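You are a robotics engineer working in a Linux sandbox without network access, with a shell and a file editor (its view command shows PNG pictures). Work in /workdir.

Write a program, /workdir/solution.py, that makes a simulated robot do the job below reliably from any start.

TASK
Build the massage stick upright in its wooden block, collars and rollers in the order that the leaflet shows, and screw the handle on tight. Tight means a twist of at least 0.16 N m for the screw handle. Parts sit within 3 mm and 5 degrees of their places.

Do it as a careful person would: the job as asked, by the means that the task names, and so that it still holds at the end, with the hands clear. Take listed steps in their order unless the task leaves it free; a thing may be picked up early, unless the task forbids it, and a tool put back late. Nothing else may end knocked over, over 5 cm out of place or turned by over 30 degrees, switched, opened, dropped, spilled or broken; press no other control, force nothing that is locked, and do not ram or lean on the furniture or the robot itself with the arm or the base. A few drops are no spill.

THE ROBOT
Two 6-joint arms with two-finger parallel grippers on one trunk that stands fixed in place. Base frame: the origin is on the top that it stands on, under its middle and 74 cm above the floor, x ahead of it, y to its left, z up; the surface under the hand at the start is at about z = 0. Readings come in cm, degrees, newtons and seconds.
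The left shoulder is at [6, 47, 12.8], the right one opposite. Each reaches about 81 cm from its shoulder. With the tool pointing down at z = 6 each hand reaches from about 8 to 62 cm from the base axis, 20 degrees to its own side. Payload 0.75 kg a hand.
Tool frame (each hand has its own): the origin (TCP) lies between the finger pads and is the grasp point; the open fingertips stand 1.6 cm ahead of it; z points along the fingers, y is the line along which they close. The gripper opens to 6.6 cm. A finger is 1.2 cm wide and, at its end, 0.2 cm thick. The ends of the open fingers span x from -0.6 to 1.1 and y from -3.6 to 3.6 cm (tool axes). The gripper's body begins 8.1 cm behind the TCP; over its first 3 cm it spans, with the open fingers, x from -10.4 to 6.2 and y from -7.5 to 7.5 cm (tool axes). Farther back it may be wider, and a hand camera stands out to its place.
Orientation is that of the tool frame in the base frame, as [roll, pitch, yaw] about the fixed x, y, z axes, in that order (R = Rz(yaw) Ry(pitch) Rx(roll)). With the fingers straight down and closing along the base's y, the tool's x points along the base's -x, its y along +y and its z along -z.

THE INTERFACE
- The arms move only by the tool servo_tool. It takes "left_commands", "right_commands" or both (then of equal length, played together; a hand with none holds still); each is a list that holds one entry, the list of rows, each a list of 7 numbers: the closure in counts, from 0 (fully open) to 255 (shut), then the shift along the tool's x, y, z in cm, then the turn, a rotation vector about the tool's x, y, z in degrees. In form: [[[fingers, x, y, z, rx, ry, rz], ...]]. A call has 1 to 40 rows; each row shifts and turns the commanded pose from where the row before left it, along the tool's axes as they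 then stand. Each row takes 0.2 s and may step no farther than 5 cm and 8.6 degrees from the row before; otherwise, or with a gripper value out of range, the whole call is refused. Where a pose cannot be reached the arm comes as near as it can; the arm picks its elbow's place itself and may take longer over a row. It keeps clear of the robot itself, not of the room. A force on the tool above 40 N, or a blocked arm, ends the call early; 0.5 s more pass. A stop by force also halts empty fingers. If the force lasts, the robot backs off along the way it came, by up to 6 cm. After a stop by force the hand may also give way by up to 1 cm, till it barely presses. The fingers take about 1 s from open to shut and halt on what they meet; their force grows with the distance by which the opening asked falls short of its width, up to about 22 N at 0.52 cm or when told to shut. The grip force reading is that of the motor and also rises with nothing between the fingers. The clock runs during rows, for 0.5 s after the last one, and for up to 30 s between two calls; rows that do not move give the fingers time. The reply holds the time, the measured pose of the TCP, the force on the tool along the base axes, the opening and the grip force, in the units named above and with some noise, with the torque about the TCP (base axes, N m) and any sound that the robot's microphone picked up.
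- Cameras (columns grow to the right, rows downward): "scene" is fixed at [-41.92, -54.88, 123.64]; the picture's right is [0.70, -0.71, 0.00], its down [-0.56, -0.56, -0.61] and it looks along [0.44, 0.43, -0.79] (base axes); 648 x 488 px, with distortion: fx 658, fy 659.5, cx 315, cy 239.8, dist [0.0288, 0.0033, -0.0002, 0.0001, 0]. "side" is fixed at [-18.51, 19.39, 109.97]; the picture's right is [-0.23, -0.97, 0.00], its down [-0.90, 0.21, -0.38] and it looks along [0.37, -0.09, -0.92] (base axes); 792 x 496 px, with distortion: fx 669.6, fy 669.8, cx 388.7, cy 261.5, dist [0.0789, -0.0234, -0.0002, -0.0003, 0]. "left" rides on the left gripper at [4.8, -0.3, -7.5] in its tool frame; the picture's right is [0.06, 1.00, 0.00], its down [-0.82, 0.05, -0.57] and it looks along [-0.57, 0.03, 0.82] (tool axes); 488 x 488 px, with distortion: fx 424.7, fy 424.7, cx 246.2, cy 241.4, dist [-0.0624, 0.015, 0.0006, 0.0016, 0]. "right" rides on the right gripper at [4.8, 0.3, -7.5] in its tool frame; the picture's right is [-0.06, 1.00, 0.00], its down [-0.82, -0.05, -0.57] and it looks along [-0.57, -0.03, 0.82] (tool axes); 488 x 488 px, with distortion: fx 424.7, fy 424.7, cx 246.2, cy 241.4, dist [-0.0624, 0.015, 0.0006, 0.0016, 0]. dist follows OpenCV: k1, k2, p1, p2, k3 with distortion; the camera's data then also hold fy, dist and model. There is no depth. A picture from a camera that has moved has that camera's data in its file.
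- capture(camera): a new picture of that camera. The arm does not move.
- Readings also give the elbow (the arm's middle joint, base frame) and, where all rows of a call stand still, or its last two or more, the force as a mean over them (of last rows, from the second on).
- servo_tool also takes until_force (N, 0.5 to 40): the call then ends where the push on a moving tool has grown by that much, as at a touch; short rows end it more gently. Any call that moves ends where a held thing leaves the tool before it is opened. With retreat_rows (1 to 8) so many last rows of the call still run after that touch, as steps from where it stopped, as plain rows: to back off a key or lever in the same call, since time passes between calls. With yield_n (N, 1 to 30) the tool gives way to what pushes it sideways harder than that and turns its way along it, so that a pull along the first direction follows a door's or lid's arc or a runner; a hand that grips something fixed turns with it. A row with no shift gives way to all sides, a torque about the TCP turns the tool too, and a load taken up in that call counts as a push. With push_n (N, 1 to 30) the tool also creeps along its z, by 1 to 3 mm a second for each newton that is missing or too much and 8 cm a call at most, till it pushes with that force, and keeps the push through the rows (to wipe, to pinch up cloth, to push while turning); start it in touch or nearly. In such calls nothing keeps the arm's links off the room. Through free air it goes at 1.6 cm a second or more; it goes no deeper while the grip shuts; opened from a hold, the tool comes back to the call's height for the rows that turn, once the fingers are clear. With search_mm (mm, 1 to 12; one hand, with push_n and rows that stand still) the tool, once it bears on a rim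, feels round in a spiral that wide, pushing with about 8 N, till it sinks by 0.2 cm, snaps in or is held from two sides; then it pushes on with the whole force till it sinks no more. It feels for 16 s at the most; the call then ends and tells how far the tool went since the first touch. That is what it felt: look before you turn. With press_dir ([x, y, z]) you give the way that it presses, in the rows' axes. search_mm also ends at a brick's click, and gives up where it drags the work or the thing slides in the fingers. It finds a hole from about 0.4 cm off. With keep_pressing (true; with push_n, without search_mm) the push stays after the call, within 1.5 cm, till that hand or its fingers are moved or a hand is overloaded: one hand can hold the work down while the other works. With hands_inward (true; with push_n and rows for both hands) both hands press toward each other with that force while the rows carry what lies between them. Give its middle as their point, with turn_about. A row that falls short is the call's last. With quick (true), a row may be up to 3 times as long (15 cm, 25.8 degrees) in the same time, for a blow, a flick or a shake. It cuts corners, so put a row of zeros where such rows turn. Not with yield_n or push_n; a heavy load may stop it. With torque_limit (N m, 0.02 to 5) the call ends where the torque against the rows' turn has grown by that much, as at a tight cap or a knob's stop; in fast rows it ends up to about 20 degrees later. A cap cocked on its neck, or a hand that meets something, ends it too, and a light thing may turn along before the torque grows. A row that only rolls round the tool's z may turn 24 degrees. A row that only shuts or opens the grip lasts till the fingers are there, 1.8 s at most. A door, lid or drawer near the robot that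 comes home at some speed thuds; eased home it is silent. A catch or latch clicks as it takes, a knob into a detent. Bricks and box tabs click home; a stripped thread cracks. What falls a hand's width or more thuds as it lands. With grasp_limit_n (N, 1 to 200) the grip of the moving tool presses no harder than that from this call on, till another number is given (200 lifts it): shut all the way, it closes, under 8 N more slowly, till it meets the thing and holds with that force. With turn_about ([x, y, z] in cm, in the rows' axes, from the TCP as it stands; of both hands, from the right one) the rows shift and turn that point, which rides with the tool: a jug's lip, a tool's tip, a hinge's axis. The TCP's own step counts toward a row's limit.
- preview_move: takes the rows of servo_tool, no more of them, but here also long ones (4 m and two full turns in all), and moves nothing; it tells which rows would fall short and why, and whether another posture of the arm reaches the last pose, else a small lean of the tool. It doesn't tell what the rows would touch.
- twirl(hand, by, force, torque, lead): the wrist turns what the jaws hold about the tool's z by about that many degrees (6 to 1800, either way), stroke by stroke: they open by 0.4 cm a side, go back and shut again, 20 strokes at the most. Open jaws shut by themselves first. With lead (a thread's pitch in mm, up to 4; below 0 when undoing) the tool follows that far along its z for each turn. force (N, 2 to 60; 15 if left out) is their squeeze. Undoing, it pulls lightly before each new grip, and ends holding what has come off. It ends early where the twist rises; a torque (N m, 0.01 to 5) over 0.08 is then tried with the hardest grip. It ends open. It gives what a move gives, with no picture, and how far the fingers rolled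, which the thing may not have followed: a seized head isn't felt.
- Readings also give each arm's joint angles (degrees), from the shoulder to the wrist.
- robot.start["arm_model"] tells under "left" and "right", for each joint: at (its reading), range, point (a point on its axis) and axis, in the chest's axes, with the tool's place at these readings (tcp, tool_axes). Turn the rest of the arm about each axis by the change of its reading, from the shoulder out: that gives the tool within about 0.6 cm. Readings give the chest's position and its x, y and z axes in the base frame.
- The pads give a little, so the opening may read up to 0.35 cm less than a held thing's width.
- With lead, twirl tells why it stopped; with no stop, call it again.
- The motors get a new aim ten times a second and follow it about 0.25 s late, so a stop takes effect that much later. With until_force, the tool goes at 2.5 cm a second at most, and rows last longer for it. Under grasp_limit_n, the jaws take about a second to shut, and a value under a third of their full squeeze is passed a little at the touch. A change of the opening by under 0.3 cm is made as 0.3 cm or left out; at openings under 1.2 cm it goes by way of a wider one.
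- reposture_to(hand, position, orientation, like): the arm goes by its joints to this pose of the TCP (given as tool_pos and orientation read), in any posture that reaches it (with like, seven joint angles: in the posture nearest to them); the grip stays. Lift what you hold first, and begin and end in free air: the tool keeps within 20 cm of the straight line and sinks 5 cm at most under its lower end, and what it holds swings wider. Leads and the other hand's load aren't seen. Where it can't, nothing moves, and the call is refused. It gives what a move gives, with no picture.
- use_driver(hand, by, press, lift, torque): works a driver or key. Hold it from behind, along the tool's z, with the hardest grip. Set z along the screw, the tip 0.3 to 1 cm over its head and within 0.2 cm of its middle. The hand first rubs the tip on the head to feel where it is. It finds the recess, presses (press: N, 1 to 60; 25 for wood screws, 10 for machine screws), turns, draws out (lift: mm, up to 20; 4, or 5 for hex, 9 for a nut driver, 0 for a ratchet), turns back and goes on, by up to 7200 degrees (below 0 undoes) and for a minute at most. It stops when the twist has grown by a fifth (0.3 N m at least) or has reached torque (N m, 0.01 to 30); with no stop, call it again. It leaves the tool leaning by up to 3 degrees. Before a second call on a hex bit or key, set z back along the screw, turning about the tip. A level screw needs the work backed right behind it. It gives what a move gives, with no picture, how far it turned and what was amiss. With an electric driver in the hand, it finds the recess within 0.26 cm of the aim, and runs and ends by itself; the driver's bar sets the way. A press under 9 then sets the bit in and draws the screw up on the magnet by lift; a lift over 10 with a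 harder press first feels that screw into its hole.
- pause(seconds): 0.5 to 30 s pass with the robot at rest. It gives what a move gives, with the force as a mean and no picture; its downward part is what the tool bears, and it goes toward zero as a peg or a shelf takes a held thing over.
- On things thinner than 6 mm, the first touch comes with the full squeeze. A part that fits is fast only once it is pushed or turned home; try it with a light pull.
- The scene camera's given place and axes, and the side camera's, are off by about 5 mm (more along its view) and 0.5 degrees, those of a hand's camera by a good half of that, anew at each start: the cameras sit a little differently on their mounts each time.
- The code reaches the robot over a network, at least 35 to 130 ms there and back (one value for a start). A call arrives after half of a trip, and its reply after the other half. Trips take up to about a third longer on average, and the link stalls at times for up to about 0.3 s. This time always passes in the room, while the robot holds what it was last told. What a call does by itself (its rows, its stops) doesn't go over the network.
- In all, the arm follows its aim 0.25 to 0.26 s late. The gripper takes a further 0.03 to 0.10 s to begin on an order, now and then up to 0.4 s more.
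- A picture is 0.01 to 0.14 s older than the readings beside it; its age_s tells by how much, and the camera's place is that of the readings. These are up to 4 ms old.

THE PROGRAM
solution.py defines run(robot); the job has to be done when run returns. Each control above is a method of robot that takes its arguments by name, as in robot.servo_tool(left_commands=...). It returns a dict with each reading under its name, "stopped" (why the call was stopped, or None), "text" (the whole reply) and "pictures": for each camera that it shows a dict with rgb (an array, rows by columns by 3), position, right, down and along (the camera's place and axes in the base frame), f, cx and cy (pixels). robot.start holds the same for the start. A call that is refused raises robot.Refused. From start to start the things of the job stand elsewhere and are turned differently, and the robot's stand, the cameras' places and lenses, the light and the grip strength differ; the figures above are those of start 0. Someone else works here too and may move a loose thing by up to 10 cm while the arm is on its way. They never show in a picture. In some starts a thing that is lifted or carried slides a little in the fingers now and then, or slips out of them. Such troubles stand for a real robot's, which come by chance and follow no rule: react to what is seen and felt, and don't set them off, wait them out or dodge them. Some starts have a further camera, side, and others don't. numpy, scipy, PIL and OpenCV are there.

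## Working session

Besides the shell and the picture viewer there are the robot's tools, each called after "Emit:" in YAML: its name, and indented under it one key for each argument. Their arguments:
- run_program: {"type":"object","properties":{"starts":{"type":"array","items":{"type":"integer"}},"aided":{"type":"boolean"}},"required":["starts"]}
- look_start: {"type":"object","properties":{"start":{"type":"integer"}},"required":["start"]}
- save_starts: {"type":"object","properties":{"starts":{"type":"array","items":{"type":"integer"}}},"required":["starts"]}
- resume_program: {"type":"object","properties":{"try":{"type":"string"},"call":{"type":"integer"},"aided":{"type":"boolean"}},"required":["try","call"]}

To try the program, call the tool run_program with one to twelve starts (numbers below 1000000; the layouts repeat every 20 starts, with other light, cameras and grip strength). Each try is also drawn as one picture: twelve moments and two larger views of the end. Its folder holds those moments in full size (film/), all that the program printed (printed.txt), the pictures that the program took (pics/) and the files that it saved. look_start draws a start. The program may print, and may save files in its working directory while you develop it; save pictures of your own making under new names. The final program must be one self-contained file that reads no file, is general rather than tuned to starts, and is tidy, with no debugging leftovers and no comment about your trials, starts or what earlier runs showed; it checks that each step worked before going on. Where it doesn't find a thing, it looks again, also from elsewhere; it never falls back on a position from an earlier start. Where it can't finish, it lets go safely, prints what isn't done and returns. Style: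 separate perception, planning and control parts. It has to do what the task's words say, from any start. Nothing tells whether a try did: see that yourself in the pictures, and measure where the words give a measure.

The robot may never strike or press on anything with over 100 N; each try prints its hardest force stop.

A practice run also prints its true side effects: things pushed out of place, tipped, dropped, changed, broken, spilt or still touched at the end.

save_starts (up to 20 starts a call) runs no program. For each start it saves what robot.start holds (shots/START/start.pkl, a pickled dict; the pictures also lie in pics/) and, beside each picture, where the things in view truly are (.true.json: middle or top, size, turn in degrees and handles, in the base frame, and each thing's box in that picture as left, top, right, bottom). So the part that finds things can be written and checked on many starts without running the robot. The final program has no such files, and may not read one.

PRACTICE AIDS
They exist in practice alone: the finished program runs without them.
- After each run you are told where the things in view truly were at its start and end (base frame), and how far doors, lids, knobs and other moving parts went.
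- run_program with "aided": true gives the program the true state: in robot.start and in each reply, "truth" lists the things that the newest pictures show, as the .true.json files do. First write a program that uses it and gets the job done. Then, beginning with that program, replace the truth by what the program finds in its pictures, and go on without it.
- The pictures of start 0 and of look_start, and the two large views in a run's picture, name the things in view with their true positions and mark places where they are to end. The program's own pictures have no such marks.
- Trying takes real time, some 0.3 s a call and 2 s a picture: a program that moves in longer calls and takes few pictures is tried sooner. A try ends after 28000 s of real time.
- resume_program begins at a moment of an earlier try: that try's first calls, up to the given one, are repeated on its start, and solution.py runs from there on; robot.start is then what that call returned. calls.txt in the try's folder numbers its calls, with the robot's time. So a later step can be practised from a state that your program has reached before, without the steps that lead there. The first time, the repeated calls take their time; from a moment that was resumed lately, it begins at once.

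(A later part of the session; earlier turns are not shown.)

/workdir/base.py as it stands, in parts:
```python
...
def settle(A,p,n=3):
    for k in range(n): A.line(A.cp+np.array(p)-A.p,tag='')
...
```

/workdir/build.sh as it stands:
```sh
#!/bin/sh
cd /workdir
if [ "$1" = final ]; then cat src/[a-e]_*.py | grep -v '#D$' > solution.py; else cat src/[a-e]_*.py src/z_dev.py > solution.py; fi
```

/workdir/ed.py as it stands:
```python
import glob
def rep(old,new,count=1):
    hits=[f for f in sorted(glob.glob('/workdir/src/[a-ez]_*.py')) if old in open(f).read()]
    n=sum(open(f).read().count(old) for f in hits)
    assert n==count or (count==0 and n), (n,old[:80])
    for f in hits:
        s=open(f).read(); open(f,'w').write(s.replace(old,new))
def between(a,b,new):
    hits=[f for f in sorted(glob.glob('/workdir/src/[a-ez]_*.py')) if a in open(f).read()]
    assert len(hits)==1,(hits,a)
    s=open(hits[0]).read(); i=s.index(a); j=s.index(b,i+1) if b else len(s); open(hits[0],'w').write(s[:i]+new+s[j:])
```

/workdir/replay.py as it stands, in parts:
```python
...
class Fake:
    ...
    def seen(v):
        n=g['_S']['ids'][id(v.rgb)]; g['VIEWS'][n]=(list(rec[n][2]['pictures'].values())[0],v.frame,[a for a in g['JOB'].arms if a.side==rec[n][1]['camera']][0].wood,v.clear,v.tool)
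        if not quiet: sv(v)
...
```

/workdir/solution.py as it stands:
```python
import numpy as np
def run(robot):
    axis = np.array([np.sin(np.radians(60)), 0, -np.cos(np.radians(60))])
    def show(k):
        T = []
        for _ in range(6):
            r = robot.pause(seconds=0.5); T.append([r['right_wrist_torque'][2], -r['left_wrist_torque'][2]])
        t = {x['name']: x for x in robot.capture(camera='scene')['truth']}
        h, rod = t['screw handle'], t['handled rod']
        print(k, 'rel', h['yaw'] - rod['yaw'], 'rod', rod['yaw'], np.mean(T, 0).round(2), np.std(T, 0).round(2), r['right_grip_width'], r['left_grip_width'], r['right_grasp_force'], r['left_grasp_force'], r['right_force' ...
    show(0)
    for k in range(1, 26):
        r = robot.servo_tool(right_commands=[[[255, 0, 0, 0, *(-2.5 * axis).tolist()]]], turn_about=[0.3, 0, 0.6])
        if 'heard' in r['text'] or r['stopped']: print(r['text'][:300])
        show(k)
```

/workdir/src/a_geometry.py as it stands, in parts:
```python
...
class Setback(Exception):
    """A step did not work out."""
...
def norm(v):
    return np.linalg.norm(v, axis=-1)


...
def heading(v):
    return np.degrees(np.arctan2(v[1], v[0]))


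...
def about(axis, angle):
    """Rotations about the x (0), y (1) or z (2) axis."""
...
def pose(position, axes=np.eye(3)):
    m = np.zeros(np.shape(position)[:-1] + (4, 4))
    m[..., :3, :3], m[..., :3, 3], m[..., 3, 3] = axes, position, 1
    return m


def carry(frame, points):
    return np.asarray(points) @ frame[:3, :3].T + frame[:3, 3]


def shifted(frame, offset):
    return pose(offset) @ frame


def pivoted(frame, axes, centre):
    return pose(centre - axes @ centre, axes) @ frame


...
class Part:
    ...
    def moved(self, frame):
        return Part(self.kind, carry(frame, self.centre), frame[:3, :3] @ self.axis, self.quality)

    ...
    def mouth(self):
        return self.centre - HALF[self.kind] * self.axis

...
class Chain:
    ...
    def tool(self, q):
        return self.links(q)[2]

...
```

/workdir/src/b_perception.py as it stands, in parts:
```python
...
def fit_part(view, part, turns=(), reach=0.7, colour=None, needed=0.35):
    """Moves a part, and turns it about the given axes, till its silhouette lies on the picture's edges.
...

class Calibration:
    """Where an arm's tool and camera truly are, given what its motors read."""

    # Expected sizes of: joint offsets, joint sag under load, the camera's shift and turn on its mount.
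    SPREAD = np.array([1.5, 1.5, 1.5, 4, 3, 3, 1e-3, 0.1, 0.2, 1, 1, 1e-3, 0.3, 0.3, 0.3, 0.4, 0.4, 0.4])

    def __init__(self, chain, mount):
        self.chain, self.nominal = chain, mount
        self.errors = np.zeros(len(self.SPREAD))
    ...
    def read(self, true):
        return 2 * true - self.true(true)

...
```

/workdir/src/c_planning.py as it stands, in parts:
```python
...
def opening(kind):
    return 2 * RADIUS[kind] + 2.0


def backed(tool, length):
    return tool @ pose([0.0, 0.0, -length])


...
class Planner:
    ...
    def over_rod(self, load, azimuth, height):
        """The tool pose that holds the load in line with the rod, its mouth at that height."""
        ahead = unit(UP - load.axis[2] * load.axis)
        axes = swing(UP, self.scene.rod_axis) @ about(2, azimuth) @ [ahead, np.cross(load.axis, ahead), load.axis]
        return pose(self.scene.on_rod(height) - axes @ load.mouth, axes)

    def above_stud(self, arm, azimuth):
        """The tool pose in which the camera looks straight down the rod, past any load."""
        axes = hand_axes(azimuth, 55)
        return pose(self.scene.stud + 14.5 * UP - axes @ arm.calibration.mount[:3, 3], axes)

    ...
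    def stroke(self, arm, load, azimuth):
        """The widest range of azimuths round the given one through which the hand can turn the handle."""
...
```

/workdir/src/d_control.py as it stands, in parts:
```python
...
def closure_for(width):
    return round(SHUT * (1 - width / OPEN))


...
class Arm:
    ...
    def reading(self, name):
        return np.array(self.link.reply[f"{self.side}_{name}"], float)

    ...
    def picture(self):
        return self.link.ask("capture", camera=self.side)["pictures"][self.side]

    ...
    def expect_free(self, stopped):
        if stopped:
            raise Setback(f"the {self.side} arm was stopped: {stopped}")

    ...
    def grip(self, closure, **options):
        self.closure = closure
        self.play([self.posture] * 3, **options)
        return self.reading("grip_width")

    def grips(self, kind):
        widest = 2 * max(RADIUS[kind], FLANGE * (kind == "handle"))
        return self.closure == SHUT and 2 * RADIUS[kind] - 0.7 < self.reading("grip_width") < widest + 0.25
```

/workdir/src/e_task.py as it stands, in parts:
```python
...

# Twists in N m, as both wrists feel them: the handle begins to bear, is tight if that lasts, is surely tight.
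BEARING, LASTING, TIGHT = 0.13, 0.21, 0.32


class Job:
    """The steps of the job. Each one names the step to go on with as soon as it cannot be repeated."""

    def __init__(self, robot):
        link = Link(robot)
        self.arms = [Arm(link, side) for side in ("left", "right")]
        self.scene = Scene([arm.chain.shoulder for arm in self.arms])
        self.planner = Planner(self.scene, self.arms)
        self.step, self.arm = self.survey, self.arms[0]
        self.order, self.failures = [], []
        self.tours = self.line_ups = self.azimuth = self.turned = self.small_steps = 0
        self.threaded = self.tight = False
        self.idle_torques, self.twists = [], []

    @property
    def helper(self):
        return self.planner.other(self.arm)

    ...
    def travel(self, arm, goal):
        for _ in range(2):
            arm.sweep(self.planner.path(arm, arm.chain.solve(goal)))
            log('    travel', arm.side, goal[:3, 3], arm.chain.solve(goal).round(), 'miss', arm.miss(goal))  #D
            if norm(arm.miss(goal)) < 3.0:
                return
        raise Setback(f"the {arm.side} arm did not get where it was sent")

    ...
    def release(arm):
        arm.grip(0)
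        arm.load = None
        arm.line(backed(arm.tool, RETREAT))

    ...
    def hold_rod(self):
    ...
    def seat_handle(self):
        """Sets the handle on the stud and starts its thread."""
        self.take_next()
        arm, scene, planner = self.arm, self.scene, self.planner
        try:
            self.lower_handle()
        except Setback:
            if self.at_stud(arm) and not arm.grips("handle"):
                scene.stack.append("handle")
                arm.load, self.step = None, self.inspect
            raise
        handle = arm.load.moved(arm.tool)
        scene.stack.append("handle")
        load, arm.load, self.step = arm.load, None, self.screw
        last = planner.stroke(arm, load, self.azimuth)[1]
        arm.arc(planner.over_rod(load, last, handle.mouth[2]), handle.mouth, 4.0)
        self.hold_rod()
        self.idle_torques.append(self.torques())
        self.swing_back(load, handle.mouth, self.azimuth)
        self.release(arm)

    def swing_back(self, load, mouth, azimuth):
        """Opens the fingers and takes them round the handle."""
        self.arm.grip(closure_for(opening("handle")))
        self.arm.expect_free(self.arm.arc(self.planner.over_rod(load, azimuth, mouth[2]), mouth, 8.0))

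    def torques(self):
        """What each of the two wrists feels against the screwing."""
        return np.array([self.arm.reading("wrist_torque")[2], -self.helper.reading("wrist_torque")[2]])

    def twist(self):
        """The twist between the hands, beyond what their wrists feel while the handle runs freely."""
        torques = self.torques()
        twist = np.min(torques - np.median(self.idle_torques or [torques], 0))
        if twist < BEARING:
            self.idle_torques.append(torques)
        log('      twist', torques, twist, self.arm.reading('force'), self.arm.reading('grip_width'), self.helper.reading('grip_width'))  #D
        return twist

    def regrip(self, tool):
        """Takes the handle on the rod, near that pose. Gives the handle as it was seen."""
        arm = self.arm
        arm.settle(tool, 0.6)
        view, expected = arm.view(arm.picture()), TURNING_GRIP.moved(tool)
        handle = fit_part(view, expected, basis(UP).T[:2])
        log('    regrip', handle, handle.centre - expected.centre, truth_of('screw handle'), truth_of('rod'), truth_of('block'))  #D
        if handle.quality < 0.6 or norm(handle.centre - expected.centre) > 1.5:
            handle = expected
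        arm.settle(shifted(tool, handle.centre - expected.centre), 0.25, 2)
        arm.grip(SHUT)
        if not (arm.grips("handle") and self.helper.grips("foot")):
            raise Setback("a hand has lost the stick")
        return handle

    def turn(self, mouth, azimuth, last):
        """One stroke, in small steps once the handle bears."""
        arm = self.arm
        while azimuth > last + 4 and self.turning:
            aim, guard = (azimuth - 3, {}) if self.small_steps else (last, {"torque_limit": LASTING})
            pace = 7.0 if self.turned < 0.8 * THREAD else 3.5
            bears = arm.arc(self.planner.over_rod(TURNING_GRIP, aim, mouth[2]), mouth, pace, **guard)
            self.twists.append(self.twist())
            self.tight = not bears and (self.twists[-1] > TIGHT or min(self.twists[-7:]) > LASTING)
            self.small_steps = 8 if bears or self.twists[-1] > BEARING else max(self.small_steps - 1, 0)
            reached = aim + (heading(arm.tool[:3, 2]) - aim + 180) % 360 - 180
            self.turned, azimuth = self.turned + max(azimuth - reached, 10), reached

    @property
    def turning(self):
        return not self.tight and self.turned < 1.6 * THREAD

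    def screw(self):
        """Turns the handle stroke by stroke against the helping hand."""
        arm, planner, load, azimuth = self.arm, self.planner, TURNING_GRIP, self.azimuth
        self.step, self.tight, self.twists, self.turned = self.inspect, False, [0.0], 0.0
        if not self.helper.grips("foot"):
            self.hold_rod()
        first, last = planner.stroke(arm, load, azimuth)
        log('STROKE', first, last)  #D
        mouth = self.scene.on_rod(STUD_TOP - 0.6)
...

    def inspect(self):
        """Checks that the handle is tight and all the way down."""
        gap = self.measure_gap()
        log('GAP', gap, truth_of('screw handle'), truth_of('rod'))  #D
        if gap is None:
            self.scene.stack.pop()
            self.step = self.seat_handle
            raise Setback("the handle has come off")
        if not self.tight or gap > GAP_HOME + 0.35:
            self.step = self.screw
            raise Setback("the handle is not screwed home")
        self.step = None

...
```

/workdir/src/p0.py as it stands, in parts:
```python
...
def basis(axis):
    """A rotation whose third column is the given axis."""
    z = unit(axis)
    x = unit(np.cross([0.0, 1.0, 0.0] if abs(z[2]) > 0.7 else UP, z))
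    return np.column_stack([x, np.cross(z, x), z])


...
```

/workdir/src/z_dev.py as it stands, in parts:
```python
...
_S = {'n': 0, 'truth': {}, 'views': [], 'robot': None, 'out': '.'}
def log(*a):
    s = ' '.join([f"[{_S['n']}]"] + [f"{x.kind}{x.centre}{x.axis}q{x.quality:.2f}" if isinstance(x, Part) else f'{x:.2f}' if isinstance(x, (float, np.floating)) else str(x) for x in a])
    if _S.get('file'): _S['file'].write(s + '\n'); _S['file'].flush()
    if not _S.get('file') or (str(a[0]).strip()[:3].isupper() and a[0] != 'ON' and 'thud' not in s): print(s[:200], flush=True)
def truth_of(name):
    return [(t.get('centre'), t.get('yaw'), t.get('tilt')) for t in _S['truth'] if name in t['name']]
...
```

Emit:
resume_program:
  try: "023_start47"
  call: 652
  aided: true

```text
start 47: the program ran to its end; ended at 1147 s after 207 calls; force stops 0; side effects: ms rod is still touched; ms handle is still touched; picture: runs/024_start47/film.png
truly, at the start (base frame, cm): end collar middle [4.7, -12.0, 0.5], turned -49.0 degrees; knobbly roller middle [31.9, 11.0, 1.2], turned 78.0 degrees; smooth roller middle [3.6, -32.7, 1.2], turned -112.0 degrees; ribbed roller middle [2.7, 29.2, 1.2], turned 91.0 degrees; ribbed roller middle [13.6, -17.7, 1.2], turned -32.0 degrees; smooth roller middle [-5.0, 25.6, 1.2], turned -31.0 degrees; knobbly roller middle [27.2, -22.1, 1.2], turned -138.0 degrees; end collar middle [3.2, 23.3, 0.5], turned 94.0 degrees; screw handle middle [28.8, -1.1, 1.7], turned -76.0 degrees; leaflet middle [40.5, 40.2, 13.3], turned -85.0 degrees
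truly, at the end (base frame, cm): end collar middle [13.6, 10.4, 26.1], turned 110.0 degrees; knobbly roller middle [13.5, 10.1, 12.4], turned 113.0 degrees; smooth roller middle [13.6, 10.3, 22.0], turned -6.0 degrees; ribbed roller middle [13.6, 10.2, 17.2], turned -13.0 degrees; ribbed roller middle [13.5, 10.2, 19.6], turned -179.0 degrees; smooth roller middle [13.5, 10.2, 14.8], turned -130.0 degrees; knobbly roller middle [13.6, 10.4, 24.4], turned 102.0 degrees; end collar middle [13.5, 10.1, 10.7], turned -157.0 degrees; screw handle middle [13.6, 10.5, 31.5], turned -79.0 degrees; handled rod middle [13.5, 10.2, 14.6], turned -114.0 degrees; wooden block middle [13.5, 10.0, 2.3], turned -90.0 degrees; leaflet middle [40.5, 40.2, 13.3], turned -85.0 degrees
0 rel 55.0 rod -92.0 [-0.13 -0.03] [0.03 0.03] 2.88 2.88 26.9 26.9 [-2.6, -5.6, -0.1] {'name': 'screw handle', 'centre': [13.4, 10.0, 31.5], 'size': [3.6, 3.6, 9.4], 'yaw': -37.0, 'tilt': 0, 'foot_top_z': [26.8, 36.2]}
1 rel 53.0 rod -92.0 [ 0.06 -0.06] [0.1  0.11] 2.88 2.88 27.0 27.4 [2.1, 3.6, 6.1] 
2 rel 51.0 rod -92.0 [ 0.04 -0.13] [0.07 0.07] 2.88 2.88 27.0 27.2 [2.4, 3.4, 7.0] 
3 rel 49.0 rod -92.0 [ 0.05 -0.11] [0.04 0.03] 2.88 2.88 27.4 27.4 [2.5, 2.5, 6.7] 
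4 rel 47.0 rod -92.0 [ 0.06 -0.02] [0.01 0.03] 2.88 2.88 27.1 26.9 [1.6, 2.3, 5.9] 
5 rel 44.0 rod -92.0 [0.24 0.12] [0.02 0.02] 2.88 2.88 27.0 27.1 [2.3, 3.0, 6.1] 
6 rel 43.0 rod -93.0 [0.21 0.18] [0.03 0.04] 2.88 2.88 26.9 27.1 [1.2, 3.6, 5.3] 
7 rel 41.0 rod -93.0 [0.19 0.14] [0.03 0.04] 2.88 2.88 26.8 27.1 [1.8, 2.1, 3.9] 
8 rel 38.0 rod -93.0 [0.31 0.2 ] [0.05 0.02] 2.88 2.88 26.9 27.5 [2.3, 4.6, 5.8] 
9 rel 36.0 rod -93.0 [0.3  0.16] [0.06 0.05] 2.86 2.88 27.0 27.3 [2.2, 3.1, 5.6] 
10 rel 36.0 rod -93.0 [0.21 0.18] [0.02 0.04] 2.84 2.88 27.1 27.0 [1.9, 3.7, 5.0] 
11 rel 36.0 rod -93.0 [0.26 0.23] [0.03 0.02] 2.84 2.88 27.6 26.8 [2.6, 2.9, 4.8] 
12 rel 35.0 rod -93.0 [0.26 0.15] [0.05 0.03] 2.84 2.88 27.0 27.2 [3.2, 2.8, 4.9] 
13 rel 36.0 rod -94.0 [0.29 0.22] [0.04 0.04] 2.84 2.88 27.7 26.4 [2.1, 2.9, 4.7] 
14 rel 35.0 rod -94.0 [0.33 0.27] [0.03 0.02] 2.84 2.88 27.1 27.2 [1.2, 4.1, 4.3] 
15 rel 36.0 rod -95.0 [0.34 0.3 ] [0.03 0.03] 2.84 2.88 26.6 26.9 [1.5, 4.1, 5.9] 
16 rel 35.0 rod -95.0 [0.3  0.26] [0.03 0.02] 2.84 2.88 27.1 27.0 [1.7, 2.9, 4.7] 
17 rel 35.0 rod -97.0 [0.12 0.1 ] [0.01 0.01] 2.84 2.84 27.1 27.2 [2.5, 3.2, 4.3] 
18 rel 35.0 rod -100.0 [0.15 0.13] [0.02 0.03] 2.84 2.78 27.5 26.9 [1.4, 3.7, 4.7] 
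19 rel 35.0 rod -102.0 [0.2  0.16] [0.01 0.03] 2.84 2.76 26.3 27.6 [1.6, 3.3, 5.4] 
20 rel 36.0 rod -105.0 [0.21 0.17] [0.03 0.02] 2.84 2.76 26.6 26.6 [1.7, 2.1, 4.9] 
21 rel 35.0 rod -107.0 [0.21 0.19] [0.01 0.02] 2.84 2.76 27.2 26.8 [0.3, 3.2, 6.2] 
22 rel 36.0 rod -111.0 [0.13 0.12] [0.03 0.02] 2.84 2.68 27.0 27.3 [1.5, 2.9, 5.7] 
23 rel 35.0 rod -113.0 [0.16 0.2 ] [0.02 0.02] 2.84 2.64 27.3 27.2 [1.3, 3.2, 5.6] 
24 rel 35.0 rod -114.0 [0.14 0.2 ] [0.02 0.02] 2.84 2.64 27.3 27.3 [0.2, 0.4, 3.9] 
25 rel 35.0 rod -114.0 [0.1  0.14] [0.02 0.02] 2.84 2.64 27.4 27.2 [0.1, 1.6, 2.7]
```

```bash
cd /workdir && python - <<'EOF'
from ed import *
between('''

# Twists in N m''','''class Job:''','''

''')
rep('''class Calibration:''','''class Twist:
    """The twist between the two hands, in N m beyond what their wrists feel while the handle runs freely.

    The handle is tight once both wrists have felt a lasting twist and it has been turned on for a few steps.
    """

    BEARING, LASTING, LIMIT, STEPS = 0.13, 0.2, 0.42, 8

    def __init__(self):
        self.idle, self.felt, self.bearing = [], [], 0

    def note(self, torques, stopped=None):
        twists = torques - np.median(self.idle or [torques], 0)
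        if twists.min() < self.BEARING:
            self.idle.append(torques)
        self.bearing = self.STEPS if stopped or twists.min() > self.BEARING else max(self.bearing - 1, 0)
        self.felt = self.felt + [twists] if self.bearing and not stopped else []
        log('      twist', torques, twists, self.bearing, len(self.felt), [(a.reading('force'), float(a.reading('grip_width')), float(a.reading('grasp_force'))) for a in _S['job'].arms])  #D

    @property
    def tight(self):
        lasting = max((np.mean(self.felt[k:k + 3], 0).min() for k in range(len(self.felt) - 2)), default=0)
        return lasting > (self.LASTING if len(self.felt) >= self.STEPS else self.LIMIT)


class Calibration:''')
rep('''        self.tours = self.line_ups = self.azimuth = self.turned = self.small_steps = 0
        self.threaded = self.tight = False
        self.idle_torques, self.twists = [], []
''','''        self.tours = self.line_ups = self.azimuth = self.turned = 0
        self.threaded, self.twist = False, Twist()
''')
rep('''        self.idle_torques.append(self.torques())
''','''        self.twist.note(self.torques())
''')
between('''    def twist(self):''','''    def inspect(self):''','''    def regrip(self, tool):
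        """Takes the handle on the rod, near that pose. Gives the handle's middle as it was seen."""
        arm = self.arm
        arm.settle(tool, 0.6)
        view, expected = arm.view(arm.picture()), TURNING_GRIP.moved(tool)
        handle = fit_part(view, expected, basis(UP).T[:2])
        log('    regrip', handle, handle.centre - expected.centre, truth_of('screw handle'), truth_of('rod'), truth_of('block'))  #D
        offset = handle.centre - expected.centre
        offset *= FLAT * (handle.quality > 0.6 and norm(offset) < 1.5)
        arm.settle(shifted(tool, offset), 0.25, 2)
        arm.grip(SHUT)
        if not (arm.grips("handle") and self.helper.grips("foot")):
            raise Setback("a hand has lost the stick")
        return expected.centre + offset

    def turn(self, centre, azimuth, last):
        """One stroke, in small steps once the handle bears."""
        arm = self.arm
        while azimuth > last + 4 and self.turning:
            if self.twist.bearing:
                aim, centre = azimuth - 3, carry(arm.tool, TURNING_GRIP.centre)
                stopped = arm.arc(pivoted(arm.tool, about(2, -3), centre), centre, 3.5)
            else:
                aim, pace = last, 7.0 if self.turned < 0.8 * THREAD else 3.5
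                stopped = arm.arc(self.planner.turning(last), centre, pace, torque_limit=Twist.LASTING)
            self.twist.note(self.torques(), stopped)
            reached = aim + (heading(arm.tool[:3, 2]) - aim + 180) % 360 - 180
            self.turned, azimuth = self.turned + max(azimuth - reached, 10), reached

    @property
    def turning(self):
        return not self.twist.tight and self.turned < 1.6 * THREAD

    def screw(self):
        """Turns the handle stroke by stroke against the helping hand."""
        arm, planner, azimuth = self.arm, self.planner, self.azimuth
        self.step, self.turned, self.twist.felt = self.inspect, 0.0, []
        if not self.helper.grips("foot"):
            self.hold_rod()
        first, last = planner.stroke(arm, TURNING_GRIP, azimuth)
        log('STROKE', first, last)  #D
        self.travel(arm, backed(planner.turning(azimuth), RETREAT))
        while self.turning:
            centre = self.regrip(planner.turning(azimuth))
            self.turn(centre, azimuth, last)
            azimuth = first if self.turning else self.azimuth
            self.swing_back(planner.turning(azimuth), centre)
        log('TURNED', self.turned, self.twist.tight)  #D
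        self.release(arm)
        self.release(self.helper)

''')
rep('''        if not self.tight or gap''','''        if not self.twist.tight or gap''')
between('''    def swing_back(self''','''    def torques(self):''','''    def swing_back(self, tool, centre):
        """Opens the fingers and takes them round the handle."""
        self.arm.grip(closure_for(opening("handle")))
        self.arm.expect_free(self.arm.arc(tool, centre, 8.0))

''')
rep('''        self.swing_back(load, handle.mouth, self.azimuth)''','''        self.swing_back(planner.over_rod(load, self.azimuth, handle.mouth[2]), handle.mouth)''')
rep('''    def above_stud(self, arm, azimuth):''','''    def turning(self, azimuth):
        """The tool pose in which the handle on the rod is turned."""
        return self.over_rod(TURNING_GRIP, azimuth, STUD_TOP - 0.8)

    def above_stud(self, arm, azimuth):''')
EOF
./build.sh; sed -n '1,30p' src/e_task.py; python -m pyflakes solution.py 2>&1 | head; awk -F'[][]' '$2>=290 && $2<=335' runs/023_start46/log.txt | grep -v "creep\|  part " | cut -c1-200
```

```text
# ======================================================================================
# The job
# ======================================================================================

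# Where the right hand looks over the table from, as x, y, azimuth and tilt; the left mirrors it.
SURVEY = [(26, -32, 5, 35), (18, -26, -10, 60), (18, -14, 20, 65), (14, -10, 60, 25), (22, -2, 100, 50),
          (26, -12, 140, 20), (9, -6, 120, 35), (9, -26, 150, 30), (12, -18, 200, 10)]
SURVEY_HEIGHT = 36.0


class Job:
    """The steps of the job. Each one names the step to go on with as soon as it cannot be repeated."""

    def __init__(self, robot):
        link = Link(robot)
        self.arms = [Arm(link, side) for side in ("left", "right")]
        self.scene = Scene([arm.chain.shoulder for arm in self.arms])
        self.planner = Planner(self.scene, self.arms)
        self.step, self.arm = self.survey, self.arms[0]
        self.order, self.failures = [], []
        self.tours = self.line_ups = self.azimuth = self.turned = 0
        self.threaded, self.twist = False, Twist()

    @property
    def helper(self):
        return self.planner.other(self.arm)

    @property
python3.13: No module named pyflakes
[292] calib 94 size [-2.01 -0.47  0.55  0.04] xy med/90 [0.05 0.14] range% 0.86
[292]     [-0.44 -0.27  0.19 -0.06 -1.19  1.87  0.   -0.03 -0.   -0.14 -0.23  0.   -0.17  0.13  0.21 -0.28  0.08 -0.09]
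[292]     [-2.51 -0.06  0.67  6.46  0.45  2.35  0.    0.02  0.07 -0.12  0.21 -0.   -0.14  0.04 -0.13 -0.32  0.13  0.1 ]
[293]     travel left [ 5.81 23.02 34.06] [-98. -15.  84.   9. 100. -32.] miss [ 0.23  0.03 -0.44]
[294]     on stack 0.59 [-0.02 -0.01 -0.04] 1.00
[294] ON smooth
[295]     travel left [24.27 36.44 35.67] [-30. -22.  85.  -0. 100.   0.] miss [-0.11 -0.2  -0.05]
[296]     travel right [ 24.28 -36.44  35.65] [ 30. -22.  85.   0. 100.  -0.] miss [-0.44 -0.22  0.1 ]
[297]     admits [23.94 12.2   1.8 ] [ 0.  0. -1.] every row is in reach
[298]     travel left [23.94 12.2  10.8 ] [-63.  21.  89.   0.  69. 147.] miss [-0.36 -0.02 -0.14]
[299]     pick knobbly[24.14 12.1   1.18][0. 0. 1.]q0.97 [-0.05  0.05  0.  ]
[300]       settle [ 0.07  0.04 -0.15] [ 0.19  0.21  0.01 -0.16 -0.09 -0.11]
[301]     pick knobbly[24.14 12.11  1.17][0. 0. 1.]q0.99 [-0.    0.01  0.  ]
[307]     grip 3.96
[309]     travel left [34.74 -3.15  7.71] [-60.  66.  20.   0.  94.  90.] miss [-0.    0.19 -1.21]
[310]       settle [ 0.01  0.22 -0.45] [ 0.13 -0.07  0.98 -0.03 -0.46  0.62]
[311]       settle [ 0.12 -0.05  0.39] [ 0.08  0.13 -1.01 -0.01  0.74  0.08]
[321] SETBACK the knobbly had to be laid elsewhere
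[322]     admits [34.68 -3.    1.61] [ 0.44  0.   -0.9 ] every row is in reach
[322]   fetch left knobbly[35.21 -3.1   1.2 ][0. 0. 1.]q0.99 6.08
[323]     travel left [30.8  -2.32  9.7 ] [-71.  44.  59.  25.  65. 110.] miss [0.1  0.18 0.2 ]
[324]     pick knobbly[35.14 -3.1   1.07][0. 0. 1.]q1.00 [-0.09 -0.    0.  ]
[325]       settle [ 0.26  0.03 -0.45] [ 0.23  0.75 -0.5   0.06  0.13  0.12]
[326]       settle [-0.06 -0.14  0.27] [-0.14 -0.12 -0.27  0.07  0.19 -0.14]
[327]     pick knobbly[35.15 -3.11  1.  ][0. 0. 1.]q1.00 [ 0.02 -0.    0.  ]
[332]     grip 3.98
[334]     load knobbly[ 0.25 -0.    0.79][ 0.44  0.   -0.9 ]q1.00 was [ 0.24 -0.    0.64] err[-0.02 -0.23 -0.16] tilt 1
[335]     travel left [15.5   7.25 34.49] [-91.  -6.  91.  38.  53. 131.] miss [ 0.16 -0.32 -0.74]
```

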